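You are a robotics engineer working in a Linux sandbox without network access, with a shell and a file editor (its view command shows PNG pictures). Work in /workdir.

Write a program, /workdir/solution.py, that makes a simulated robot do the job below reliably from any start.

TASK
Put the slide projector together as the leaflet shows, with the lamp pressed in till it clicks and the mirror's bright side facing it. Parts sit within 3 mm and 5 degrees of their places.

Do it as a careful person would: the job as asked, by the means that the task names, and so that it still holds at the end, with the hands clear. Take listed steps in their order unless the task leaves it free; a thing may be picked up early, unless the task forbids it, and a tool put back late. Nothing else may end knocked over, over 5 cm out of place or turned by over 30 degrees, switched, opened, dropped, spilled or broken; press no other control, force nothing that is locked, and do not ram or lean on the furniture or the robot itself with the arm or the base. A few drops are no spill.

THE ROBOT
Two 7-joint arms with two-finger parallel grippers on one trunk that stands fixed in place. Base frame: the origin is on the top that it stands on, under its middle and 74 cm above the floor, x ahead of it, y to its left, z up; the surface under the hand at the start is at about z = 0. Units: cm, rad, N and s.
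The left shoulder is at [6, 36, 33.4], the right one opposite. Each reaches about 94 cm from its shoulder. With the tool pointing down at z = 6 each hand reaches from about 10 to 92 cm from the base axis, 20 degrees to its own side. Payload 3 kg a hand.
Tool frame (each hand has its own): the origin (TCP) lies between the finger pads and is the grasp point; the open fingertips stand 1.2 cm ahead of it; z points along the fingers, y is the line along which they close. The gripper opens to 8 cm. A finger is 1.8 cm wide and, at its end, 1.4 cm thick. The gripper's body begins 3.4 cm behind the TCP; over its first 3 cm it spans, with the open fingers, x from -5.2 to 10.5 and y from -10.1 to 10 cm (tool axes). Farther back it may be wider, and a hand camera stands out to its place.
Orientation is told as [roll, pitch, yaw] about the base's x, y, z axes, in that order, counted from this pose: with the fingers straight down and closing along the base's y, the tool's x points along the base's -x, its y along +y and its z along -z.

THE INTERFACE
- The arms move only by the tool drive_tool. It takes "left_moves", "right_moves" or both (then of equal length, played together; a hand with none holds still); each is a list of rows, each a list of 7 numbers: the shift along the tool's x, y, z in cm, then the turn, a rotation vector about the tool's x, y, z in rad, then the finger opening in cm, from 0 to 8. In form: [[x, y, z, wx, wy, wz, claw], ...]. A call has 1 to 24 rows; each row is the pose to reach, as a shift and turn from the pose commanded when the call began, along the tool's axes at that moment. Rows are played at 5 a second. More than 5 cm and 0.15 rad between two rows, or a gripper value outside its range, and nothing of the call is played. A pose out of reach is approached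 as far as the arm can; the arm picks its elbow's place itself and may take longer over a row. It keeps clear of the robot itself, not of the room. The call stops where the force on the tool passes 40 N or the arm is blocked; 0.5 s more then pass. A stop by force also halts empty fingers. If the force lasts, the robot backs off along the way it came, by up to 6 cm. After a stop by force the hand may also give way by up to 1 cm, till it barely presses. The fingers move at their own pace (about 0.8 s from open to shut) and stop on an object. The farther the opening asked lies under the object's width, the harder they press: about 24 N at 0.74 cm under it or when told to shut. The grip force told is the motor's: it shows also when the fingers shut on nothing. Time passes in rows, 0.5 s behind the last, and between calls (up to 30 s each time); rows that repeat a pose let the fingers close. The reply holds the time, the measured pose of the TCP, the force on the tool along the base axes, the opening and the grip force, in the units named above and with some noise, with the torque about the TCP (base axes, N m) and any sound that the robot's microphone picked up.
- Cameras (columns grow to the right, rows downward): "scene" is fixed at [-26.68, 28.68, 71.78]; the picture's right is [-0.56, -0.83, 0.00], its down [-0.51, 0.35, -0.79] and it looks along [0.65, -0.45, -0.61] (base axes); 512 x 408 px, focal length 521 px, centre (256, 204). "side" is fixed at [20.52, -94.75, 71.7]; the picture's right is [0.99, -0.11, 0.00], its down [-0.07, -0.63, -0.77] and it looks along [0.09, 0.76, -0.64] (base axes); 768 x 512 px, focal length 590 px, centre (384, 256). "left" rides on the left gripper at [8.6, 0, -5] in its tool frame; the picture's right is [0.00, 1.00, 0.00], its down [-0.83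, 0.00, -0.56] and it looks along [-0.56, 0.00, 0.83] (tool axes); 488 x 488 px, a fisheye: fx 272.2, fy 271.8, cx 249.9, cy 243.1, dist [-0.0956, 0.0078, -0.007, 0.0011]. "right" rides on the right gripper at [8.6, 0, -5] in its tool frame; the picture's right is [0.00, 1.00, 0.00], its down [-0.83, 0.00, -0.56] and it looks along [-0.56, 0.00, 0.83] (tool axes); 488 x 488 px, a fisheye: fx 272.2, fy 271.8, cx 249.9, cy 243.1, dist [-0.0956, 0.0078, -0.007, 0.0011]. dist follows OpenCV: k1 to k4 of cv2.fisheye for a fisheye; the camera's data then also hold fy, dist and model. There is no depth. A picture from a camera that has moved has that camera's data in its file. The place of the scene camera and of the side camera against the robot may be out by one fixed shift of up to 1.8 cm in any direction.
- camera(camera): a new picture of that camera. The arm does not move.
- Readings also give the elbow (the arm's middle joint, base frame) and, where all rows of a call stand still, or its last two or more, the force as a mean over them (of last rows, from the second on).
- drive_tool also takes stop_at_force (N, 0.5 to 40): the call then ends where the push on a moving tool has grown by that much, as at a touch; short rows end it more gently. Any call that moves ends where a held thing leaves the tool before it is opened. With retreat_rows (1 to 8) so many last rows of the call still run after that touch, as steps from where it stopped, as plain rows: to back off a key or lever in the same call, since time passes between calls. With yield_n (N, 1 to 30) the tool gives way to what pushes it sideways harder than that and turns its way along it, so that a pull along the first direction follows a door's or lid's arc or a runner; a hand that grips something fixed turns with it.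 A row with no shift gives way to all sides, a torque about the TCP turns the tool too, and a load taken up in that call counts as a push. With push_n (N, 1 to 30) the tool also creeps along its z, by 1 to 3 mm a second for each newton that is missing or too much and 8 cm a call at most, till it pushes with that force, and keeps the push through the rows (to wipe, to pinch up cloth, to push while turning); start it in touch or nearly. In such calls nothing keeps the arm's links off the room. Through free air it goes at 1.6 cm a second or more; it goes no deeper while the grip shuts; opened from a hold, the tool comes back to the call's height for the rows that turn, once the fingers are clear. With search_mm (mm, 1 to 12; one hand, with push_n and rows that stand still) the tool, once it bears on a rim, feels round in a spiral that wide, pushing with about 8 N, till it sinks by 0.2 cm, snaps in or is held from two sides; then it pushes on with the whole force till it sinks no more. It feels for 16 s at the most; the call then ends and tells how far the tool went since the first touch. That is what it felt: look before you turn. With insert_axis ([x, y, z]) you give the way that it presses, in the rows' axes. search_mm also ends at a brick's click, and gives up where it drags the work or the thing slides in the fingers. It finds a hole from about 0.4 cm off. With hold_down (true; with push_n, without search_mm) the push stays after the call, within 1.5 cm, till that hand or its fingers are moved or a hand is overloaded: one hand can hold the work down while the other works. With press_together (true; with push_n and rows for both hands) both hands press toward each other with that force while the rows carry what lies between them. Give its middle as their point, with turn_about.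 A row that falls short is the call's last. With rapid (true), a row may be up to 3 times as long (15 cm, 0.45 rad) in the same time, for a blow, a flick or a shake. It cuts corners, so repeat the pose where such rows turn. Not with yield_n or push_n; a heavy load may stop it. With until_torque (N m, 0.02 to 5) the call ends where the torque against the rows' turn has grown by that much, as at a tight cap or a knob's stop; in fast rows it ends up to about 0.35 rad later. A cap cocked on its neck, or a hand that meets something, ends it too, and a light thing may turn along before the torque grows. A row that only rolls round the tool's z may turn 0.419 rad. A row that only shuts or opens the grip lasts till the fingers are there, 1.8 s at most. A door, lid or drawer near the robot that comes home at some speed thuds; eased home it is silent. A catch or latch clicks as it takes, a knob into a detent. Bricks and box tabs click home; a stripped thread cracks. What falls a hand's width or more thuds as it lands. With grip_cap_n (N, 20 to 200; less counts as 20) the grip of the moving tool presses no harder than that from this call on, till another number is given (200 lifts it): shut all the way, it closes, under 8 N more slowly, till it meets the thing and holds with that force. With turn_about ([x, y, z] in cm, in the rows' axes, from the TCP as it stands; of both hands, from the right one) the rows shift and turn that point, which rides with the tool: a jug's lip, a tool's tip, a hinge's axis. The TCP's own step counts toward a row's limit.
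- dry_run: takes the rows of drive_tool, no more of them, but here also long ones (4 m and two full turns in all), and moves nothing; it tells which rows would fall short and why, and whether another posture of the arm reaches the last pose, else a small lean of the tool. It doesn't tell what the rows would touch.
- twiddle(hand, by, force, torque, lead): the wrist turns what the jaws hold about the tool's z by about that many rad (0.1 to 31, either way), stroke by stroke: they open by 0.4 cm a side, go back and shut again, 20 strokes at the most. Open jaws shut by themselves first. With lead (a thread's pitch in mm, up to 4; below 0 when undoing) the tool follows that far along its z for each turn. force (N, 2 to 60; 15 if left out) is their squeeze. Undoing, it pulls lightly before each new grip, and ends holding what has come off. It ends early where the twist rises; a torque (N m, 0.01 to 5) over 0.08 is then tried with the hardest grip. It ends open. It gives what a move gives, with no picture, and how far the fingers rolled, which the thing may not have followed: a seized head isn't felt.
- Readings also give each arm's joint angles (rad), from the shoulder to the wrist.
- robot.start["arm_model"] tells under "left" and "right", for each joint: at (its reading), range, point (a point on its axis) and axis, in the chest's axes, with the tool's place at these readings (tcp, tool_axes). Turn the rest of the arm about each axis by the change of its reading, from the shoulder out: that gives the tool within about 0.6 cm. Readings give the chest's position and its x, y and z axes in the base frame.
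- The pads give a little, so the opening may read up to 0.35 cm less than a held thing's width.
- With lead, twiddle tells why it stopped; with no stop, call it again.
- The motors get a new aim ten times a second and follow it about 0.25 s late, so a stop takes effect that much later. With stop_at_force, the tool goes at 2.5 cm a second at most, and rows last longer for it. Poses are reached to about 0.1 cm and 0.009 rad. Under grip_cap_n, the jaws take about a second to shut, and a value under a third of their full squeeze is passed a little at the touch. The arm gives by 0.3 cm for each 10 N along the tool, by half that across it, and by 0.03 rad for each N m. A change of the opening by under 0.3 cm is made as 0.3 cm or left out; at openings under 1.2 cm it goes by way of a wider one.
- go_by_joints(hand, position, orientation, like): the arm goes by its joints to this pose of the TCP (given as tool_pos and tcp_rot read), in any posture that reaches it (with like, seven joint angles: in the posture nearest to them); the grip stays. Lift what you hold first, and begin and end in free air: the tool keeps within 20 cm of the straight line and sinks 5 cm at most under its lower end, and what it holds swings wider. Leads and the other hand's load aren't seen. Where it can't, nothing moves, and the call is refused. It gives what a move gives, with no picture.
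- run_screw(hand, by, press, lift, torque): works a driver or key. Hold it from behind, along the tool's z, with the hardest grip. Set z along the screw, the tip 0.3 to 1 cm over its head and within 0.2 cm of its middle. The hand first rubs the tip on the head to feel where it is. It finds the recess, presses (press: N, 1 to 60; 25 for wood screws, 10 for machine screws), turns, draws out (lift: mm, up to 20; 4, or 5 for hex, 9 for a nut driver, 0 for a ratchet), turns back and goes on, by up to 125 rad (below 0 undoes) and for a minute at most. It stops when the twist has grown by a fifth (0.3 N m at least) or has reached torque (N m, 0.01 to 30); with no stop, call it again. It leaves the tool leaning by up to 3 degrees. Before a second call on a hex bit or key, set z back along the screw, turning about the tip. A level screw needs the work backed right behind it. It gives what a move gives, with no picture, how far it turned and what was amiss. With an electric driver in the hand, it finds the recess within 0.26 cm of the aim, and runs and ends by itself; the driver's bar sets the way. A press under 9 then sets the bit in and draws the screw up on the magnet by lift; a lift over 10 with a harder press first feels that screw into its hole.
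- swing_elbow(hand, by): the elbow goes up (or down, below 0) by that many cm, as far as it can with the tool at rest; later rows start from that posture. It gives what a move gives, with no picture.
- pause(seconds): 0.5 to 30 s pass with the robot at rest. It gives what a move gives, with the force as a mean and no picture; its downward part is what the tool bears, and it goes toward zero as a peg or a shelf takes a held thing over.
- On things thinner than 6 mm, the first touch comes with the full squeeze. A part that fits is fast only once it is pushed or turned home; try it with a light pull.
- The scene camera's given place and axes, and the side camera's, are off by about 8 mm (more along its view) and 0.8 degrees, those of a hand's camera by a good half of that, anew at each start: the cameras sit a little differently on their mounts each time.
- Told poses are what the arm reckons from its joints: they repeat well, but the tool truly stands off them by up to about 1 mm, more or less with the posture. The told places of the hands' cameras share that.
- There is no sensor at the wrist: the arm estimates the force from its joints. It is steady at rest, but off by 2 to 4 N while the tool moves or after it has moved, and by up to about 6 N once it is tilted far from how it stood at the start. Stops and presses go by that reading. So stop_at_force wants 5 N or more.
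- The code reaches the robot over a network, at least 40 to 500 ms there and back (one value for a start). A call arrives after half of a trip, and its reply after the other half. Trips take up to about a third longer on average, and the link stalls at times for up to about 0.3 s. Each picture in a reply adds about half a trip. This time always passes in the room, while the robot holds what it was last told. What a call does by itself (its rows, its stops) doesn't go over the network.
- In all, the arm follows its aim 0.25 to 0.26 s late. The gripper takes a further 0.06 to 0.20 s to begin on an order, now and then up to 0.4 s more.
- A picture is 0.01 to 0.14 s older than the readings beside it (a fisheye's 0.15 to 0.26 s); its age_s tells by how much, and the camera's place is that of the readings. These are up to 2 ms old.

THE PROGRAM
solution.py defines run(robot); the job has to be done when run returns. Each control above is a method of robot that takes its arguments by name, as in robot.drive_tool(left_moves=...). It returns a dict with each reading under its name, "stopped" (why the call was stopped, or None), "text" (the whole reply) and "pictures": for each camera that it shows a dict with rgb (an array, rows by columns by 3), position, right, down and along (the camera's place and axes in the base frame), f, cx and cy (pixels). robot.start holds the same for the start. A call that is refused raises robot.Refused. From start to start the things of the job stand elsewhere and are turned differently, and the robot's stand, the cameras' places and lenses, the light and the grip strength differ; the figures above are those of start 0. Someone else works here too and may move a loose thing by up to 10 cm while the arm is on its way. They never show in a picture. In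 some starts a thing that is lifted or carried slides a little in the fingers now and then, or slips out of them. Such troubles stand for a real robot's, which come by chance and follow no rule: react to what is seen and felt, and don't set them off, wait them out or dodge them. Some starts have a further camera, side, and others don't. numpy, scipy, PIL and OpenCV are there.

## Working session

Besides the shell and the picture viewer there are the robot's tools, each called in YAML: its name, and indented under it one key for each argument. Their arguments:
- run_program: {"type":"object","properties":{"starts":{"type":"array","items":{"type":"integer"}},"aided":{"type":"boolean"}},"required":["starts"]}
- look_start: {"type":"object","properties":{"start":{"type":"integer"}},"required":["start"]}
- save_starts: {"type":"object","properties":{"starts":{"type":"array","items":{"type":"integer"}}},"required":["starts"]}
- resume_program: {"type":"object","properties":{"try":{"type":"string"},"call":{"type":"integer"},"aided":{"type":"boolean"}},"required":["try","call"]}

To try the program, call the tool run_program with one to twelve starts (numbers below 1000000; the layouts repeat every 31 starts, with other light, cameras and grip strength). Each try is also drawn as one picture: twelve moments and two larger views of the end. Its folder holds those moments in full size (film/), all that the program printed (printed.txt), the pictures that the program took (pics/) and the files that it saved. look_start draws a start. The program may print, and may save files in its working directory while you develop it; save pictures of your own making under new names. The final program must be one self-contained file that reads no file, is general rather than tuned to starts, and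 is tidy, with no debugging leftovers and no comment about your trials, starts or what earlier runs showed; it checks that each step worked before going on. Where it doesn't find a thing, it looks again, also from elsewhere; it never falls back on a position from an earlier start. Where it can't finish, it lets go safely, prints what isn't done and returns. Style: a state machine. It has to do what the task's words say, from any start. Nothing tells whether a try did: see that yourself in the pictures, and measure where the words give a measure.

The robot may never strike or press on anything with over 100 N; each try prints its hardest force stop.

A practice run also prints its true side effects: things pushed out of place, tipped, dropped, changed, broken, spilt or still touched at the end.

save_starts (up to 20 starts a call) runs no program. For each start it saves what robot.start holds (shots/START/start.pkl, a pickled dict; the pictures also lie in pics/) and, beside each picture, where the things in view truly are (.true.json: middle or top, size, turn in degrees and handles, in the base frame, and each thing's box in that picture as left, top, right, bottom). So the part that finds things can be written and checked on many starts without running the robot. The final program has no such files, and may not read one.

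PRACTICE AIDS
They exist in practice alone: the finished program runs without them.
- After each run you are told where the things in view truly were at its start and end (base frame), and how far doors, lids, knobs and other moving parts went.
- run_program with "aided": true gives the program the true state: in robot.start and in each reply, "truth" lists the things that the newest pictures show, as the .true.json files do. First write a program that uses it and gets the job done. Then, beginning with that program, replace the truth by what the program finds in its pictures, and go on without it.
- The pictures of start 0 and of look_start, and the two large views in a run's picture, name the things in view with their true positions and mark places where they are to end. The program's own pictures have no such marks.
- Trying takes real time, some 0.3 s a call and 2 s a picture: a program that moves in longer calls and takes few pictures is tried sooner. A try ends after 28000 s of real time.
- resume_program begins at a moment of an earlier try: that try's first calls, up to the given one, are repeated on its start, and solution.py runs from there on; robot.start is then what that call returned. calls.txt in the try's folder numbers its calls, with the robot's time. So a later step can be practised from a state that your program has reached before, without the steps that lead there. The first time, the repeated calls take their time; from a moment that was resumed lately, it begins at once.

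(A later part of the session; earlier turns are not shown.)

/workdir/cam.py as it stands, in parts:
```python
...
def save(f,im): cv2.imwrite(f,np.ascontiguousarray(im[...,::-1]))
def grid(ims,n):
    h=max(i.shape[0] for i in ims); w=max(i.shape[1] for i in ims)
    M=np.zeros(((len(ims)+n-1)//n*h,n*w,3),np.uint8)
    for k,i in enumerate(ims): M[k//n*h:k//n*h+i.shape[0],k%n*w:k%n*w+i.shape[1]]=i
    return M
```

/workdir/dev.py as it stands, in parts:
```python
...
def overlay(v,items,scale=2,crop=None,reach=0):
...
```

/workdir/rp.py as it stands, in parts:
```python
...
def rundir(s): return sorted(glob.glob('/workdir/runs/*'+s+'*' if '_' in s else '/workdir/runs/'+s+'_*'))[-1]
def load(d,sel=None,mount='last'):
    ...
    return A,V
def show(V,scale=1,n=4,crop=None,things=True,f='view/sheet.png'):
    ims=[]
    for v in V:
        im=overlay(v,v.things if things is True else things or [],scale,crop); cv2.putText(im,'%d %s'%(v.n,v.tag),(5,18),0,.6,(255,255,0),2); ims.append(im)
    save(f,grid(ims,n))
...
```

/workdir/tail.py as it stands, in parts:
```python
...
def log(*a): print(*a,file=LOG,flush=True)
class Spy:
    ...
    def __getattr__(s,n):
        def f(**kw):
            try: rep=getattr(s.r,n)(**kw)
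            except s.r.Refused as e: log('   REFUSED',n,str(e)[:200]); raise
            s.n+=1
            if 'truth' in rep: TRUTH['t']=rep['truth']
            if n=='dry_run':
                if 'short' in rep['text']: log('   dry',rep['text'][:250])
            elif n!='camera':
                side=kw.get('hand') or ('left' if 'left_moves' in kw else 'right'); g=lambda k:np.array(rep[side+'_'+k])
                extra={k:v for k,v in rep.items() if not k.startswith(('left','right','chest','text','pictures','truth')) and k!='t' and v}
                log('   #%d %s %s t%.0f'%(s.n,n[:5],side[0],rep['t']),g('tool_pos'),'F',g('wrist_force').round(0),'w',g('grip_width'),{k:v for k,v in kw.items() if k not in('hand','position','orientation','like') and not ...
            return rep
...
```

run_program:
  starts: [7]
  aided: true

```text
start 7: the program ran to its end; ended at 352 s after 234 calls; force stops 1, the hardest at 40 N; side effects: pj filter is still touched; picture: runs/014_start7/film.png
truly, at the start (base frame, cm): lamp mirror middle [42.7, 16.5, 4.3], turned -90.0 degrees; condenser lens middle [42.7, 8.5, 4.3], turned -90.0 degrees; heat filter middle [33.7, 16.5, 4.3], turned -90.0 degrees; condenser lens middle [33.7, 8.5, 4.3], turned -90.0 degrees; slide carrier middle [24.7, 8.5, 4.3], turned -90.0 degrees; lens barrel middle [44.2, -25.7, 2.1], turned 90.0 degrees; lamp hood middle [44.9, -54.0, 5.8], turned -15.0 degrees; projector lamp middle [48.3, 25.2, 1.3], turned 100.0 degrees; projector leaflet middle [60.1, -14.8, 13.3], turned -91.0 degrees; projector bed middle [33.7, -15.0, 2.9], turned -90.0 degrees; projector hood board middle [31.5, -47.0, 1.7], turned -97.0 degrees; projector glass board middle [33.7, 12.5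, 1.1], turned -90.0 degrees
truly, at the end (base frame, cm): lamp mirror middle [33.7, -2.8, 5.9], turned -90.0 degrees; condenser lens middle [33.7, -10.2, 5.9], turned -90.0 degrees; heat filter middle [33.7, -13.9, 13.1], turned -90.0 degrees; condenser lens middle [33.7, -17.2, 5.9], turned -90.0 degrees; slide carrier middle [24.7, 8.5, 4.3], turned -90.0 degrees; lens barrel middle [44.2, -25.7, 2.1], turned 90.0 degrees; lamp hood middle [44.9, -54.0, 5.8], turned -15.0 degrees; projector lamp middle [33.7, -6.4, 5.8], turned -56.0 degrees; projector bed middle [33.7, -15.0, 2.9], turned -90.0 degrees; projector leaflet middle [60.1, -14.8, 13.3], turned -91.0 degrees; projector glass board middle [33.7, 12.5, 1.1], turned -90.0 degrees; projector hood board middle [31.5, -47.0, 1.7], turned -97.0 degrees
lamp: fitted
mirror: fitted
condenser: fitted
condenser: it is no longer where it was
condenser: fitted
heat filter: it does not go in
heat filter: it does not go in
heat filter: it does not go in
heat filter: it does not go in
heat filter: it does not go in
heat filter: it does not go in
heat filter: it does not go in
heat filter: it does not go in
heat filter: it does not go in
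heat filter: it does not go in
heat filter: it does not go in
heat filter: it does not go in
heat filter: it does not go in
Not done: heat filter, hood, slide carrier, lens barrel
```

```bash
cd /workdir && cat > lg.sh <<'E'
#!/bin/bash
# lg.sh RUN [from-pattern] [lines]
d=$(ls -d /workdir/runs/$1* | tail -1)
grep -v "go_by.*0$\|go_by.*[0-9]  $" $d/log.txt | awk -v p="${2:-.}" 'f||$0~p{f=1;print}' | sed 's/  */ /g; s/array//g; s/\[ /[/g; s/ \]/]/g; s/stop_at_force/saf/; s/-0\. /0 /g; s/0\. /0 /g; s/-*0\.\]/0]/g' | cut -c1-${W:-200} | head -${3:-80}
E
chmod +x lg.sh; ./lg.sh 014 "^grasp lamp" 150
```

```text
grasp lamp cpu 30
 #45 drive l t76 [49.45 25.39 10.06] F [0 1. 1.] w 4.21 
 #46 drive l t79 [49.5 25.33 4.08] F [-1. 0 0] w 4.21 {'saf': 9} 
 #47 drive l t81 [49.54 25.34 2.11] F [0 0 1.] w 4.21 {'saf': 9} 
 #48 drive l t83 [49.53 25.34 2.09] F [0 0 1.] w 2.48 
 #49 drive l t84 [49.49 25.34 4.03] F [1. 1. 1.] w 2.48 
 #50 drive l t85 [49.45 25.34 10.12] F [2. 1. 0] w 2.48 
carry lamp cpu 30
lower lamp cpu 30
 #54 drive l t92 [34.19 -6.71 12.98] F [0 1. 0] w 2.48 
 view 11
 settle ['lamp'] 0.57 [33.64 -6.34 11.82] [-0.05 -0.03 0.01 0.01 -0.02 -0.01]
 #56 drive l t93 [34.27 -6.77 12.95] F [-2. 1. 0] w 2.48 
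 #57 drive l t97 [34.26 -6.72 7.18] F [-1. 0 3.] w 2.48 {'saf': 8} {'stopped': "stopped in row 16 (left hand): the force on the tool changed by as much as was asked; the commanded pose now lies on the
release lamp cpu 30
 #58 drive l t98 [34.26 -6.72 7.18] F [0 -1. 2.] w 3.38 
 #59 drive l t100 [34.28 -6.77 12.92] F [-1. 1. 0] w 3.38 
inspect lamp cpu 30
 #60 drive l t100 [34.28 -6.78 12.91] F [-1. 1. 0] w 3.38 
 view 12
 settle ['lamp'] 0.37 [33.88 -6.5 5.96] [0.18 -0.06 0.15 0.01 0.02 -0.01]
 settle ['lamp'] 0.38 [33.8 -6.43 5.9] [-0.11 -0.16 0.22 0.03 -0.04 -0.01]
 settle ['lamp'] 0.37 [33.99 -6.57 6.04] [0 0 0 0 0 0]
press lamp cpu 30
 #64 drive l t106 [33.68 -6.45 16.31] F [0 -1. 0] w 0.0 
 #65 drive l t107 [33.69 -6.46 12.37] F [0 0 0] w 0.0 
 #66 drive l t112 [33.75 -6.67 10.33] F [0 0 1.] w 0.0 {'saf': 32} {'stopped': 'stopped in row 21 (left hand): the force on the tool passed its limit at 40 N (the readings are from after the stop); th
 #67 drive l t113 [33.72 -6.36 16.34] F [0 1. -1.] w 0.0 {'stops so far': '1, the hardest at 40 N'}
advance lamp cpu 30
choose mirror cpu 30
 move mirror right final w 5.6 [0 0 2.] [0 0 -1.] take [42.72 16.43 5.85] [-0.01 -0.01 -1.] 7.3999999999999995 put [33.7 -2.84 7.46] [0 0 -1.] 6.6
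approach mirror cpu 30
 #68 go_by l t115 [42.88 1.36 40.97] F [-1. -2. 1.] w 0.0 {'stops so far': '1, the hardest at 40 N'}
 #69 go_by l t117 [45.67 20.61 49.7] F [-1. 0 0] w 0.0 {'stops so far': '1, the hardest at 40 N'}
 #70 go_by r t120 [56.85 -5.15 30.56] F [-1. 0 -1.] w 8.0 {'stops so far': '1, the hardest at 40 N'}
 #71 go_by r t121 [42.68 16.36 13.94] F [3. -1. -1.] w 8.0 {'stops so far': '1, the hardest at 40 N'}
 #72 drive r t123 [42.75 16.43 13.78] F [2. -2. -1.] w 7.41 {'stops so far': '1, the hardest at 40 N'}
 #73 drive r t124 [42.75 16.43 13.81] F [1. -2. -1.] w 7.41 {'stops so far': '1, the hardest at 40 N'}
 view 13
 settle ['mirror'] 0.63 [42.72 16.38 3.81] [0.02 -0.03 -0.03 0 0 0]
 settle ['mirror'] 0.63 [42.72 16.39 3.81] [-0.02 0.03 -0.01 0 0 -0.03]
 settle ['mirror'] 0.64 [42.72 16.41 3.81] [0 0 0 0 0 0]
 bright 1.00
 settle ['heat filter'] 0.61 [33.73 16.4 3.82] [0.02 -0.05 -0.03 0.01 0 -0.01]
 settle ['heat filter'] 0.62 [33.69 16.44 3.78] [0.01 0.02 -0.02 0.01 0 0]
 settle ['heat filter'] 0.62 [33.7 16.43 3.8] [0 0 0 0 0 0]
 settle ['condenser'] 0.40 [42.64 7.94 3.89] [0.01 0.05 -0.02 0 0 0.04]
 settle ['condenser'] 0.35 [42.61 8.05 3.92] [0.03 -0.1 -0.02 0 0 -0.02]
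 settle ['condenser'] 0.38 [42.65 7.92 3.93] [0 0 0 0 0 0]
 settle ['condenser'] 0.08 [33.01 7.49 4.1] [-0.03 -0.1 -0.01 0 0 0]
 settle ['condenser'] 0.54 [33.41 8.4 4.07] [0.18 0.01 0.01 0.01 0 -0.01]
 settle ['condenser'] 0.60 [33.66 8.38 3.84] [0 0 0 0 0 0]
grasp mirror cpu 31
 #76 drive r t126 [42.74 16.42 13.81] F [1. -2. 1.] w 7.41 {'stops so far': '1, the hardest at 40 N'}
 #77 drive r t129 [42.73 16.45 7.79] F [1. 0 1.] w 7.41 {'saf': 9} {'stops so far': '1, the hardest at 40 N'}
 #78 drive r t131 [42.74 16.41 5.83] F [2. 0 1.] w 7.41 {'saf': 9} {'stops so far': '1, the hardest at 40 N'}
 #79 drive r t132 [42.75 16.41 5.84] F [2. 0 1.] w 5.59 {'stops so far': '1, the hardest at 40 N'}
 #80 drive r t133 [42.71 16.4 7.78] F [0 0 -3.] w 5.59 {'stops so far': '1, the hardest at 40 N'}
 #81 drive r t134 [42.69 16.44 13.79] F [1. -1. -3.] w 5.59 {'stops so far': '1, the hardest at 40 N'}
carry mirror cpu 31
 #82 go_by r t136 [33.67 -2.85 15.92] F [2. 0 -2.] w 5.59 {'stops so far': '1, the hardest at 40 N'}
lower mirror cpu 31
 #83 drive r t137 [33.69 -2.81 15.93] F [2. 0 -2.] w 5.59 {'stops so far': '1, the hardest at 40 N'}
 view 14
 settle ['mirror'] 0.70 [33.78 -2.8 14.] [0 -0.07 -0.07 0.01 -0.01 0]
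 #85 drive r t138 [33.7 -2.78 15.94] F [2. 1. -2.] w 5.59 {'stops so far': '1, the hardest at 40 N'}
 #86 drive r t144 [33.69 -2.8 7.41] F [1. 0 1.] w 5.59 {'saf': 8} {'stopped': "stopped in row 23 (right hand): the force on the tool changed by as much as was asked; the commanded pose now lies on the
release mirror cpu 32
 #87 drive r t145 [33.69 -2.8 7.41] F [1. 0 1.] w 6.6 {'stops so far': '1, the hardest at 40 N'}
 #88 drive r t147 [33.69 -2.89 15.87] F [0 0 -1.] w 6.6 {'stops so far': '1, the hardest at 40 N'}
inspect mirror cpu 32
 #89 drive r t148 [33.7 -2.88 15.91] F [1. 0 0] w 6.6 {'stops so far': '1, the hardest at 40 N'}
 view 15
 settle ['mirror'] 0.64 [33.78 -2.93 5.43] [0.07 -0.09 -0.03 0 0 -0.01]
 settle ['mirror'] 0.65 [33.78 -2.92 5.41] [0 0.03 0 0 0 0]
 settle ['mirror'] 0.65 [33.78 -2.92 5.41] [0 0 0 0 0 0]
 bright 0.99
advance mirror cpu 32
choose condenser cpu 32
 move condenser left final w 5.6 [0 0 2.] [0 0 -1.] take [42.7 8.26 5.9] [-0.02 -0.17 -0.98] 7.3999999999999995 put [33.7 -10.24 7.46] [0 0 -1.] 6.6
approach condenser cpu 32
 #91 go_by r t150 [37.17 -64.96 48.2] F [1. 0 -1.] w 6.6 {'stops so far': '1, the hardest at 40 N'}
 #92 go_by l t154 [42.72 8.24 13.91] F [1. -2. 0] w 0.0 {'stops so far': '1, the hardest at 40 N'}
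 #93 drive l t155 [42.74 8.26 13.9] F [1. -2. 0] w 7.38 {'stops so far': '1, the hardest at 40 N'}
 #94 drive l t156 [42.74 8.26 13.91] F [1. -2. 0] w 7.38 {'stops so far': '1, the hardest at 40 N'}
 view 16
 settle ['heat filter'] 0.58 [33.59 16.52 3.79] [-0.11 0.09 0 -0.01 0 0]
 settle ['heat filter'] 0.59 [33.56 16.49 3.74] [0.05 -0.03 -0.01 0 0 -0.01]
 settle ['heat filter'] 0.54 [33.7 16.48 3.8] [-0.01 0.03 0 0 0 0]
 settle ['slide carrier'] 0.60 [24.7 8.55 3.89] [-0.12 0.06 -0.03 -0.01 -0.01 -0.01]
 settle ['slide carrier'] 0.61 [24.6 8.49 3.84] [-0.21 0.02 -0.01 -0.01 0 -0.09]
 settle ['slide carrier'] 0.58 [24.75 8.55 3.86] [-0.01 0.01 0 0 0 0]
 settle ['condenser'] 0.36 [42.58 8.04 3.94] [-0.07 0.12 0.01 0.01 0 0]
 settle ['condenser'] 0.35 [42.57 8.1 3.92] [0.04 0.1 0.03 0.01 0 0.02]
 settle ['condenser'] 0.34 [42.63 7.92 3.91] [-0.01 0 0 0 0 0]
 settle ['condenser'] 0.27 [33.63 8.5 3.81] [-0.03 0.12 -0.03 0 0 0]
 settle ['condenser'] 0.20 [33.44 8.2 3.78] [-0.08 0.14 -0.06 0 0 0.01]
 settle ['condenser'] 0.19 [44.22 10.27 3.91] [0.03 0.04 0.06 0.01 0 0]
 settle ['condenser'] 0.20 [33.51 8.48 3.67] [0.19 -0.13 -0.01 0 -0.01 -0.05]
 settle ['condenser'] 0.25 [33.98 7.94 3.56] [-0.05 -0.22 -0.25 -0.05 0.02 -0.02]
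 settle ['condenser'] 0.18 [34.15 7.88 3.75] [0.01 -0.03 0.1 0 0 -0.02]
 settle ['condenser'] 0.17 [34.75 8.96 3.88] [-0.18 -0.03 -0.01 0 0 -0.01]
 settle ['condenser'] 0.20 [40.99 10.44 3.69] [-0.03 0.17 -0.1 0.02 -0.02 0.06]
 search condenser 0.25 (([33.98, 7.94, 3.56]), ([-0.02, -1. , 0.09])) 1s
grasp condenser cpu 34
 #97 drive l t158 [42.76 8.26 13.92] F [2. -1. 0] w 7.38 {'stops so far': '1, the hardest at 40 N'}
 #98 drive l t161 [42.7 8.33 7.85] F [-2. -1. 0] w 7.38 {'saf': 9} {'stops so far': '1, the hardest at 40 N'}
 #99 drive l t164 [42.75 8.3 5.93] F [0 -1. 0] w 7.38 {'saf': 9} {'stops so far': '1, the hardest at 40 N'}
 #100 drive l t165 [42.75 8.31 5.92] F [0 0 -1.] w 5.59 {'stops so far': '1, the hardest at 40 N'}
 #101 drive l t166 [42.67 8.33 7.88] F [0 -2. -1.] w 5.59 {'stops so far': '1, the hardest at 40 N'}
 #102 drive l t168 [42.7 8.27 13.84] F [1. -2. 0] w 5.59 {'stops so far': '1, the hardest at 40 N'}
carry condenser cpu 34
 #103 go_by l t169 [40.49 -0.93 19.58] F [-1. -1. -2.] w 5.59 {'stops so far': '1, the hardest at 40 N'}
 #104 go_by l t171 [33.7 -10.25 15.95] F [0 0 -3.] w 5.59 {'stops so far': '1, the hardest at 40 N'}
lower condenser cpu 34
 #105 drive l t171 [33.72 -10.22 15.97] F [0 0 -3.] w 5.59 {'stops so far': '1, the hardest at 40 N'}
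 view 17
 settle ['condenser'] 0.56 [33.76 -9.63 14.05] [0.31 0.02 -0.06 -0.01 0.14 0]
 #107 drive l t173 [33.65 -10.46 15.96] F [1. -2. -1.] w 5.59 {'stops so far': '1, the hardest at 40 N'}
 #108 drive l t178 [33.69 -10.53 7.54] F [0 -2. 2.] w 5.59 {'saf': 8} {'stopped': "stopped in row 23 (left hand): the force on the tool changed by as much as was asked; the commanded pose now lies on 
release condenser cpu 34
 #109 drive l t179 [33.68 -10.53 7.54] F [0 -1. 1.] w 6.6 {'stops so far': '1, the hardest at 40 N'}
 #110 drive l t181 [33.55 -10.39 15.95] F [0 0 -1.] w 6.6 {'stops so far': '1, the hardest at 40 N'}
inspect condenser cpu 34
 #111 drive l t182 [33.57 -10.41 15.95] F [0 0 0] w 6.6 {'stops so far': '1, the hardest at 40 N'}
 view 18
 settle ['condenser'] 0.59 [33.67 -10.11 5.43] [-0.02 0.13 -0.03 0 0 0]
 settle ['condenser'] 0.57 [33.68 -10.19 5.36] [0.07 0.13 0.11 0.01 0 0.06]
 settle ['condenser'] 0.58 [33.67 -10.06 5.39] [0 0 0 0 0 0]
advance condenser cpu 34
choose condenser cpu 34
seek condenser cpu 34
 #113 go_by l t184 [29.26 -15.8 19.73] F [-1. -2. 0] w 6.6 {'stops so far': '1, the hardest at 40 N'}
 #114 drive l t185 [29.28 -15.8 19.77] F [-1. -2. 0] w 6.6 {'stops so far': '1, the hardest at 40 N'}
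 view 19
 settle ['condenser'] 0.63 [33.66 8.91 3.87] [0.1 0.18 0.11 0.11 0 -0.15]
 settle ['condenser'] 0.64 [33.66 8.88 3.91] [-0.01 0.27 0.03 0.09 -0.01 0.06]
 settle ['condenser'] 0.64 [33.65 8.89 3.9] [0.11 0.46 0.1 0.1 -0.03 -0.15]
 settle ['condenser'] 0.63 [33.67 8.91 3.85] [-0.02 0.36 0.11 0.12 0 0.08]
 search condenser 0.64 (([33.66, 8.88, 3.91]), ([0.02, 0.99, 0.14])) 1s
choose condenser cpu 35
 move condenser left final w 5.6 [0 0 2.] [0 0 -1.] take [33.66 8.6 5.89] [0 0.14 -0.99] 7.3999999999999995 put [33.69 -17.24 7.47] [0 0 -1.] 6.6
approach condenser cpu 35
 #116 go_by l t187 [33.7 8.62 13.9] F [0 -2. 0] w 6.6 {'stops so far': '1, the hardest at 40 N'}
 #117 drive l t189 [33.7 8.64 13.9] F [0 -2. 0] w 7.41 {'stops so far': '1, the hardest at 40 N'}
 #118 drive l t190 [33.71 8.64 13.9] F [0 -2. 0] w 7.41 {'stops so far': '1, the hardest at 40 N'}
 view 20
 settle ['heat filter'] 0.67 [33.66 16.52 3.8] [-0.04 0.07 0 0 0 -0.01]
 settle ['heat filter'] 0.67 [33.67 16.51 3.83] [0.15 -0.01 -0.01 0 0 -0.02]
 settle ['heat filter'] 0.65 [33.69 16.47 3.8] [0 0.01 0 0 0 0]
```

```bash
cd /workdir && sed -i "s/k!='t' and v}/k not in('t','stops so far') and v}; extra={k:(v[:14]+v[v.find('hand)')+5:][:int(70)] if k=='stopped' else v) for k,v in extra.items()}/" tail.py; grep -n "#57\|#66" runs/014_start7/log.txt; grep -c -i "click" runs/014_start7/log.txt; ./lg.sh 014 "^lower heat" 40 | sed "s/{'stops so.*//"; OMP_NUM_THREADS=1 python3 - <<'E'
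from rp import *
A,V=load(rundir('014'),[12,13,16,17,19,20,24,26]); ims=[]
for v,c in zip(V,[(33.7,-6.4,6),(38,8.5,4),(38,8.5,4),(33.7,-10,14),(33.7,8.5,4),(33.7,8.5,4),(33.7,-13.7,10),(33.7,-13.7,10)]):
    im=overlay(v,[],2,(np.array(c),120)); cv2.putText(im,'%d %s'%(v.n,v.tag),(5,18),0,.6,(255,255,0),2); ims.append(im)
save('view/sheet.png',grid(ims,4))
E
```

```text
152:   #57 drive l t97 [34.26 -6.72  7.18] F [-1.  0.  3.] w 2.48 {'stop_at_force': 8} {'stopped': "stopped in row 16 (left hand): the force on the tool changed by as much as was asked; the commanded pose now lies on the row's line, as far along as the tool got", 'stopped in row 16 (left hand)': "the force on the tool changed by as much as was asked; the commanded pose now lies on the row's line, as far along as the tool got"}
167:   #66 drive l t112 [33.75 -6.67 10.33] F [ 0. -0.  1.] w 0.0 {'stop_at_force': 32} {'stopped': 'stopped in row 21 (left hand): the force on the tool passed its limit at 40 N (the readings are from after the stop); the commanded pose is now the measured one', 'heard': 'snap', 'stops so far': '1, the hardest at 40 N', 'stopped in row 21 (left hand)': 'the force on the tool passed its limit at 40 N (the readings are from after the stop); the commanded pose is now the measured one'}
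0
lower heat filter cpu 38
 #158 drive r t244 [33.72 -13.74 15.97] F [0 1. 0] w 5.5 
 view 25
 settle ['heat filter'] 0.31 [33.78 -13.76 14.02] [0.02 -0.04 -0.05 0.01 0 0]
 #160 drive r t245 [33.73 -13.73 15.95] F [0 1. 0] w 5.5 
 #161 drive r t250 [33.75 -13.68 9.2] F [0 -1. 1.] w 5.5 {'saf': 8} {'stopped': "stopped in row 19 (right hand): the force on the tool changed by as much as was asked; the commanded pose now lies on t
 #162 drive r t251 [33.67 -13.74 15.96] F [1. -1. -2.] w 5.5 
TROUBLE it does not go in
recover heat filter cpu 39
carry heat filter cpu 39
 #163 go_by r t252 [33.68 -13.74 15.95] F [2. 0 -2.] w 5.5 
lower heat filter cpu 39
 #164 drive r t252 [33.68 -13.74 15.94] F [2. 0 -2.] w 5.5 
 view 26
 settle ['heat filter'] 0.32 [33.76 -13.76 13.96] [-0.01 -0.02 0.04 0 0.01 0]
 #166 drive r t254 [33.68 -13.74 15.93] F [1. 0 -2.] w 5.5 
 #167 drive r t258 [33.71 -13.76 9.19] F [1. -1. 1.] w 5.5 {'saf': 8} {'stopped': "stopped in row 19 (right hand): the force on the tool changed by as much as was asked; the commanded pose now lies on
 #168 drive r t259 [33.7 -13.93 15.96] F [1. 1. -2.] w 5.5 
TROUBLE it does not go in
recover heat filter cpu 39
carry heat filter cpu 39
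 #169 go_by r t260 [33.72 -13.73 16.02] F [2. -2. 0] w 5.5 
lower heat filter cpu 39
 #170 drive r t261 [33.69 -13.75 15.97] F [1. -1. 0] w 5.5 
 view 27
 settle ['heat filter'] 0.32 [33.79 -13.76 13.95] [-0.05 -0.01 0.03 0 0.02 0]
 #172 drive r t262 [33.64 -13.88 15.94] F [2. -1. -1.] w 5.5 
 #173 drive r t266 [33.71 -13.8 9.12] F [1. 0 1.] w 5.5 {'saf': 8} {'stopped': "stopped in row 20 (right hand): the force on the tool changed by as much as was asked; the commanded pose now lies on th
 #174 drive r t267 [33.61 -13.94 15.98] F [-1. -1. -2.] w 5.5 
TROUBLE it does not go in
recover heat filter cpu 39
carry heat filter cpu 39
 #175 go_by r t268 [33.74 -13.74 16.] F [0 0 -1.] w 5.5 
lower heat filter cpu 39
 #176 drive r t269 [33.73 -13.74 16.] F [0 0 -1.] w 5.5 
 view 28
 settle ['heat filter'] 0.33 [33.82 -13.78 13.97] [0.04 0.01 0.02 0 0 0]
 #178 drive r t270 [33.66 -13.7 15.98] F [1. -1. -2.] w 5.5 
 #179 drive r t274 [33.7 -13.71 9.11] F [0 -1. -2.] w 5.5 {'saf': 8} {'stopped': "stopped in row 20 (right hand): the force on the tool changed by as much as was asked; the commanded pose now lies on 
 #180 drive r t276 [33.75 -13.75 16.02] F [0 0 -3.] w 5.5 
```

View /workdir/view/sheet.png

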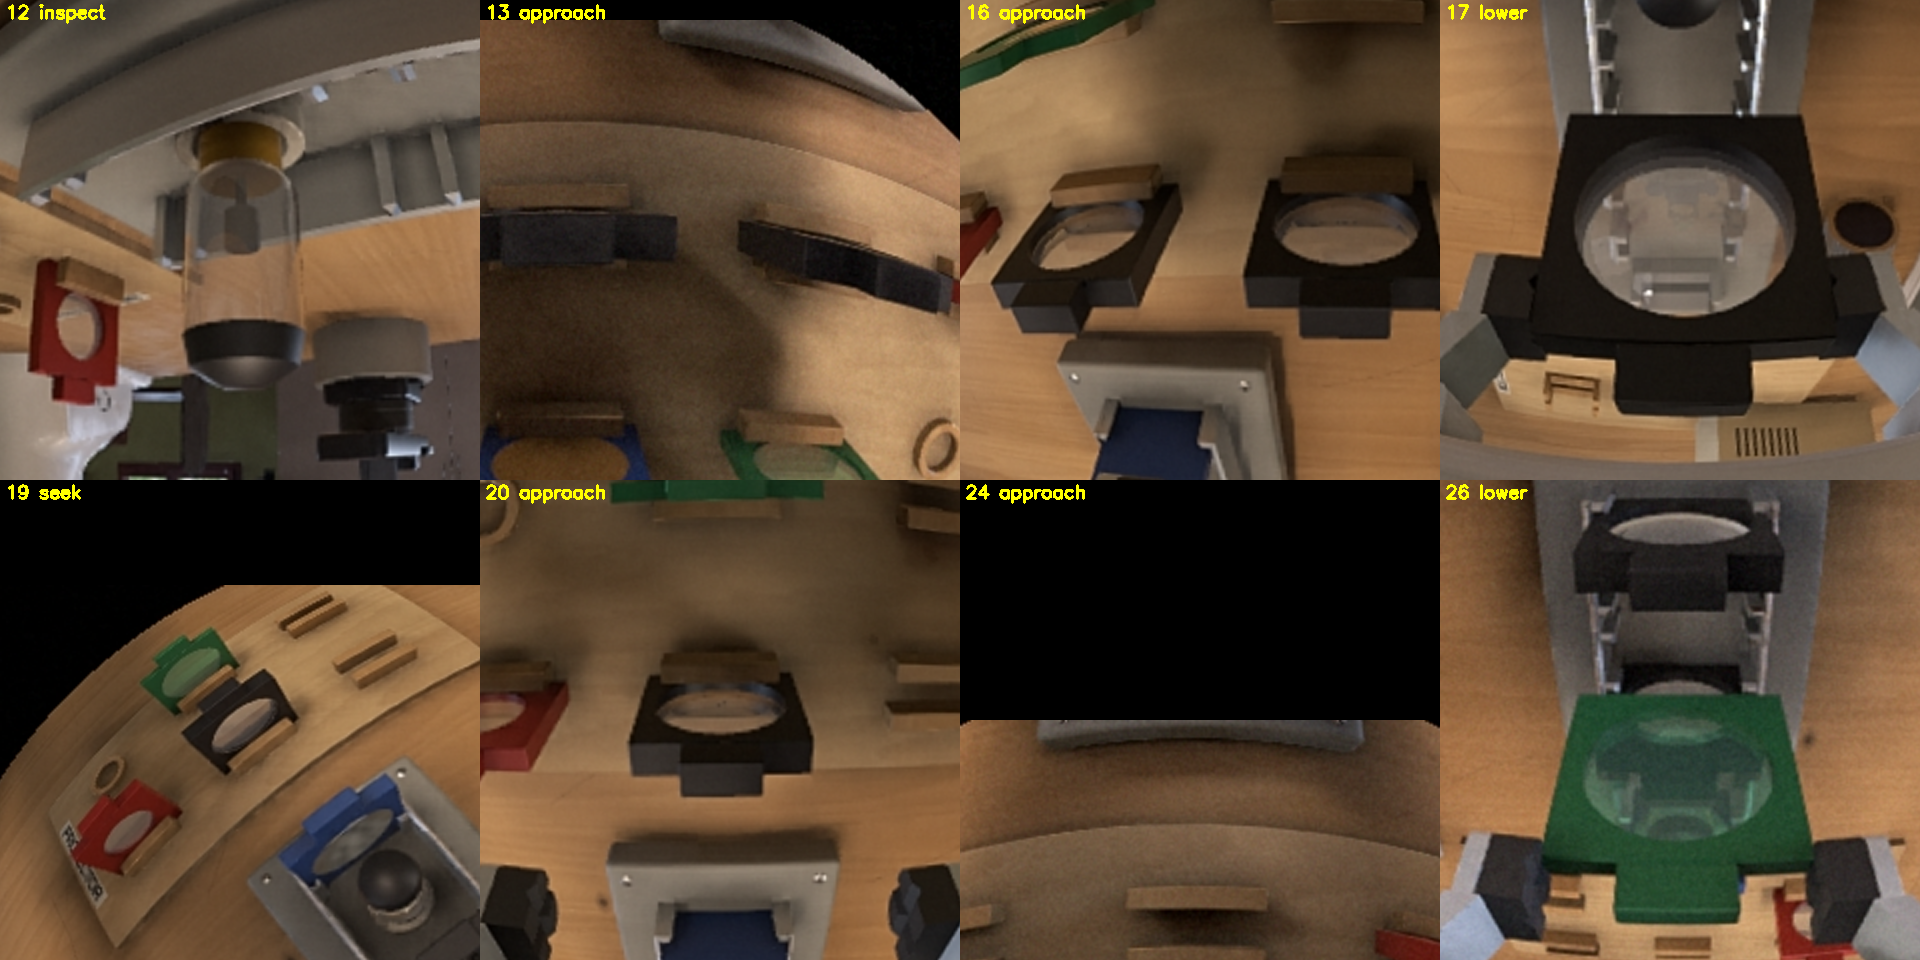

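```bash
cd /workdir && cat mk.sh && wc -l src/*.py tail.py && cat src/00_head.py src/10_kin.py
```

```text
#!/bin/bash
cd /workdir; cat src/*.py > lib.py; if [ -n "$1" ]; then cat lib.py $1 > solution.py; else cp lib.py solution.py; fi
  158 src/00_head.py
  123 src/10_kin.py
  358 src/20_vision.py
  179 src/25_things.py
   92 src/28_scene.py
  224 src/30_arm.py
  112 src/35_plan.py
  295 src/40_job.py
   59 tail.py
 1600 total
"""Assemble the slide projector with two 7-joint arms (units: cm, rad, N)."""
import collections
import dataclasses
import heapq
import itertools
import math

import cv2
import numpy as np
from scipy import ndimage
from scipy.spatial.transform import Rotation

EX, EY, EZ = np.eye(3)


# --------------------------------------------------------------------------
# Geometry: poses are 4 x 4 matrices in the base frame
# --------------------------------------------------------------------------

def unit(v):
    v = np.asarray(v, float)
    return v / (np.linalg.norm(v, axis=-1, keepdims=True) + 1e-12)


def pose(position=(0, 0, 0), rotation=None):
    T = np.eye(4)
    T[:3, 3] = position
    if rotation is not None:
        T[:3, :3] = rotation
    return T


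def shift(x=0.0, y=0.0, z=0.0):
    return pose((x, y, z))


def turn(axis, angle):
    return pose(rotation=Rotation.from_rotvec(unit(axis) * angle).as_matrix())


def twist(x):
    """Pose from a shift and a rotation vector."""
    return pose(x[:3], Rotation.from_rotvec(x[3:6]).as_matrix())


def untwist(T):
    return np.r_[T[:3, 3], Rotation.from_matrix(T[:3, :3]).as_rotvec()]


def inv(T):
    return pose(-T[:3, 3] @ T[:3, :3], T[:3, :3].T)


def apply(T, points):
    return np.asarray(points, float) @ T[:3, :3].T + T[:3, 3]


def frame(position, z, x_hint):
    """Pose with this z axis, and its x axis as near to x_hint as can be."""
    z = unit(z)
    y = unit(np.cross(z, x_hint))
    return pose(position, np.column_stack([np.cross(y, z), y, z]))


def between(A, B, s):
    """The pose at fraction s of the straight way from A to B."""
    return A @ twist(s * untwist(inv(A) @ B))


def gap(A, B):
    """Distance and angle between two poses."""
    x = untwist(inv(A) @ B)
    return np.linalg.norm(x[:3]), np.linalg.norm(x[3:])


def heading(v):
    return math.atan2(v[1], v[0])


def flat(x, y, z, yaw):
    return shift(x, y, z) @ turn(EZ, yaw)


def boxes(*spans):
    """Boxes from (x0, x1, y0, y1, z0, z1): their poses and their half sizes."""
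    spans = np.array(spans, float).reshape(-1, 3, 2)
    return (np.array([pose(c) for c in spans.mean(2)]).reshape(-1, 4, 4),
            np.abs(spans[..., 1] - spans[..., 0]) / 2)


def moved(T, solid):
    return T @ solid[0], solid[1]


def joined(solids):
    solids = [boxes()] + list(solids)
    return np.concatenate([s[0] for s in solids]), np.concatenate([s[1] for s in solids])


def in_frames(points, frames):
    """Each point in each of the frames."""
    axes = frames[:, :3, :3]
    local = points @ axes.transpose(1, 0, 2).reshape(3, -1) - np.einsum('bi,bij->bj', frames[:, :3, 3], axes).ravel()
    return local.reshape(*points.shape[:-1], len(frames), 3)


def point_gaps(points, solid):
    """Distance of each point from the nearest box, negative inside."""
    d = np.abs(in_frames(points, solid[0])) - solid[1]
    return (np.linalg.norm(np.maximum(d, 0), axis=-1) + np.minimum(d.max(-1), 0)).min(-1)


def box_gaps(poses, solid, obstacles, far=4.0):
    """Least gap (up to far) between a solid at each pose and the obstacles."""
    A = poses[:, None] @ solid[0]
    B, half_b = obstacles
    local = in_frames(A[..., :3, 3], B)
    rough = np.linalg.norm(np.maximum(np.abs(local) - half_b, 0), axis=-1)
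    n, a, b = np.nonzero(rough - np.linalg.norm(solid[1], axis=1)[:, None] < far)
    gaps = np.full(len(poses), float(far))
    if len(n):
        R = B[b, :3, :3].transpose(0, 2, 1) @ A[n, a, :3, :3]
        t, ha, hb, size = local[n, a, b], solid[1][a], half_b[b], np.abs(R)
        best = np.maximum(
            (np.abs(t) - hb - np.einsum('kij,kj->ki', size, ha)).max(1),
            (np.abs(np.einsum('ki,kij->kj', t, R)) - ha - np.einsum('ki,kij->kj', hb, size)).max(1))
        for i, j in itertools.product(range(3), repeat=2):
            i1, i2, j1, j2 = (i + 1) % 3, (i + 2) % 3, (j + 1) % 3, (j + 2) % 3
            apart = (np.abs(t[:, i2] * R[:, i1, j] - t[:, i1] * R[:, i2, j])
                     - hb[:, i1] * size[:, i2, j] - hb[:, i2] * size[:, i1, j]
                     - ha[:, j1] * size[:, i, j2] - ha[:, j2] * size[:, i, j1])
            length = np.hypot(R[:, i1, j], R[:, i2, j])
            best = np.maximum(best, np.where(length > 0.02, apart / (length + 1e-9), -np.inf))
        np.minimum.at(gaps, n, best)
    return gaps


def cheapest(options, weigh, estimate, patience):
    """The (cost, result) of least cost among (cost, item) options, or None.

    weigh(item) gives (further cost, result) or None; estimate(item) is a quick guess at that
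    further cost. Once there is a result, only so many more items are weighed.
    """
    queue = [(cost, k, cost, item, False) for k, (cost, item) in enumerate(options) if cost < math.inf]
    heapq.heapify(queue)
    best = None
    while queue and patience > 0 and queue[0][0] < (best[0] if best else math.inf):
        _, k, cost, item, estimated = heapq.heappop(queue)
        if not estimated:
            heapq.heappush(queue, (cost + estimate(item), k, cost, item, True))
            continue
        outcome = weigh(item)
        if outcome and (best is None or cost + outcome[0] < best[0]):
            best = cost + outcome[0], outcome[1]
        patience -= best is not None
    return best


# --------------------------------------------------------------------------
# The robot's body
# --------------------------------------------------------------------------

TOOL_DOWN = pose(rotation=np.diag([-1.0, 1.0, -1.0]))
HAND_CAMERA = frame((8.6, 0, -5), (-0.5603, 0, 0.8283), EY)

# Per joint: link length, offset along the joint, twist (modified Denavit-Hartenberg).
LINKS = [(0, 0, 0), (0, 0, -90), (0, 31.6, 90), (8.25, 0, 90), (-8.25, 38.4, -90), (0, 0, 90), (8.8, 20.7, 90)]
JOINT_ZERO = np.array([0, 0, 0, 0, 0, math.pi, math.pi])

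# Balls that cover the arm: link, centre in the link's frame, radius.
ARM_BALLS = np.array([
    (0, 0, 0, -30, 6.8), (0, 0, 0, -24, 6.2),
    (0, 0, 0, -18, 6.2), (0, 0, 0, -12, 6.2), (0, 0, -3, -5, 6.2), (0, 0, -7, 0, 6.2),
    (1, 0, 0, 7, 6.2), (1, 0, -6, 3, 6.2), (1, 0, -12, 0, 6.2), (1, 0, -18, 0, 6.2),
    (2, 1, 1, -7, 6.2), (2, 8.25, 5.5, 0, 6), (3, 0, 0, 5.5, 6), (3, -7, 6, 1, 6),
    (3, -8.25, 11, 0, 6), (4, 0, 0, -22, 6), (4, 0, 5, -17, 4.5), (4, 0, 8, -12, 3.6),
    (4, 0, 9, -7, 3.6), (4, 0, 8, 0, 5.2), (4, 0, 3, 0, 5.2), (5, 0, 0, 0.5, 5.2),
    (5, 8.8, 3.5, 0, 5), (5, 8.8, -1.5, 0, 5), (6, 0, 0, -14, 4.8)])


def hand_solid(opening):
    """The gripper in the tool frame: fingertips, fingers, body, brackets and camera."""
    w = opening / 2
    fingers = [(-0.9, 0.9, s * w, s * (w + 1.45), -0.9, 1.2) for s in (-1, 1)]
    fingers += [(-1.05, 1.05, s * (w + 0.5), s * (w + 2.0), -1.9, -0.9) for s in (-1, 1)]
    fingers += [(-1.1, 1.1, s * (w + 1.0), s * (w + 2.65), -3.4, -1.9) for s in (-1, 1)]
    body = boxes((-2.1, 2.1, -10.2, 10.2, -7, -3.4), (-3.2, 3.2, -10.4, 10.2, -12.5, -7),
                 (-5.3, -2, -1.9, 1.9, -8.2, -4.3), (3, 8.5, -1, 1, -10, -6),
                 (-4.4, 4.4, -4.4, 9.2, -16, -11.5))
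    camera = moved(HAND_CAMERA, boxes((-2, 2, -1.8, 1.8, -3, 0.5)))
    return joined([boxes(*fingers), body, camera])


class Chain:
    """Kinematics of one arm; the methods take stacks of joint vectors."""

    def __init__(self, side, start):
        model = start['arm_model'][side]
        mirror = -1 if side == 'left' else 1
        self.sign = np.array([mirror, 1, mirror, -1, mirror, -1, mirror])
        self.shoulder = np.add(start['chest position'], model['point'][0])
        self.low, self.high = np.array(model['range']).T

    def links(self, q):
        angles = np.asarray(q, float) * self.sign + JOINT_ZERO
        T, frames = pose(self.shoulder), []
        for k, (a, d, alpha) in enumerate(LINKS):
            spin = np.tile(np.eye(4), angles.shape[:-1] + (1, 1))
            spin[..., 0, 0] = spin[..., 1, 1] = np.cos(angles[..., k])
            spin[..., 1, 0] = np.sin(angles[..., k])
            spin[..., 0, 1] = -spin[..., 1, 0]
            ca, sa = math.cos(math.radians(alpha)), math.sin(math.radians(alpha))
            T = T @ np.array([[1, 0, 0, a], [0, ca, -sa, -sa * d], [0, sa, ca, ca * d], [0, 0, 0, 1]]) @ spin
            frames.append(T)
        return np.stack(frames, -3)

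    def tool(self, q):
        return self.links(q)[..., 6, :, :]

    def balls(self, q):
        F = self.links(q)[..., ARM_BALLS[:, 0].astype(int), :, :]
        return np.einsum('...bij,bj->...bi', F[..., :3, :3], ARM_BALLS[:, 1:4]) + F[..., :3, 3]

    def slack(self, q):
        """How far the joints are from their limits."""
        return np.minimum(q - self.low, self.high - q).min(-1)

    def postures(self, T, samples=200):
        """Joint vectors that reach the tool pose, sampled along the last joint."""
        last = np.linspace(self.low[6] + 0.1, self.high[6] - 0.1, samples)
        angle = np.tile(last * self.sign[6] + math.pi, 2)[:, None]
        branch = np.repeat([1.0, -1.0], samples)[:, None]
        x, y, z, p = T[:3].T
        x6 = np.cos(angle) * x - np.sin(angle) * y
        z6 = np.sin(angle) * x + np.cos(angle) * y
        back = self.shoulder - (p - 20.7 * z - 8.8 * x6)
        span = np.linalg.norm(back, axis=1, keepdims=True)
        upper, fore = math.hypot(31.6, 8.25), math.hypot(38.4, 8.25)
        with np.errstate(invalid='ignore'):
            inner = np.arccos((upper ** 2 + fore ** 2 - span ** 2) / (2 * upper * fore))
            lean = np.arccos((fore ** 2 + span ** 2 - upper ** 2) / (2 * fore * span)) + math.atan2(8.25, 38.4)
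            a, b = (back * x6).sum(1, keepdims=True), -(back @ z)[:, None]
            sixth = np.arctan2(a, b) + branch * np.arccos(-span * np.cos(lean) / np.hypot(a, b))
        fourth = math.pi + math.atan2(8.25, 31.6) + math.atan2(8.25, 38.4) - inner
        z5 = np.sin(sixth) * x6 - np.cos(sixth) * z
        z4 = unit(np.cross(back, z5))
        x4 = np.cross(z5, z4)
        fifth = np.arctan2((z6 * x4).sum(1), (z6 * z4).sum(1))
        x3 = np.cos(fourth) * x4 + np.sin(fourth) * z5
        z3 = np.cos(fourth) * z5 - np.sin(fourth) * x4
        found = []
        for s in (1, -1):
            first = np.arctan2(s * z3[:, 1], s * z3[:, 0])
            z2 = np.stack([-np.sin(first), np.cos(first), 0 * first], 1)
            third = np.arctan2((z2 * x3).sum(1), -(z2 * z4).sum(1))
            found.append(np.column_stack([first, s * np.arccos(np.clip(z3[:, 2], -1, 1)), third,
                                          -fourth, fifth, sixth, angle]))
        q = (np.concatenate(found) - JOINT_ZERO) * self.sign
        middle = (self.low + self.high) / 2
        q = (q[np.isfinite(q).all(1)] - middle + math.pi) % math.tau - math.pi + middle
        return q[self.slack(q) > 0]

    def follow(self, q, poses):
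        """Joint vectors along the tool's straight way through the poses, with the least joint motion."""
        path, begin = [], self.tool(q)
        for end in poses:
            distance, angle = gap(begin, end)
            count = max(1, math.ceil(max(distance / 1.5, angle / 0.1)))
            for k in range(1, count + 1):
                goal = between(begin, end, k / count)
                for _ in range(2):
                    F = self.links(q)
                    axes = F[:, :3, 2] * self.sign[:, None]
                    J = np.vstack([np.cross(axes, F[6, :3, 3] - F[:, :3, 3]).T / 30, axes.T])
                    error = np.r_[(goal - F[6])[:3, 3] / 30, untwist(goal @ inv(F[6]))[3:]]
                    q = q + J.T @ np.linalg.solve(J @ J.T + 1e-4 * np.eye(6), error)
                path.append(q)
            begin = end
        return np.array(path) if gap(self.tool(q), begin)[0] < 0.1 else None
```

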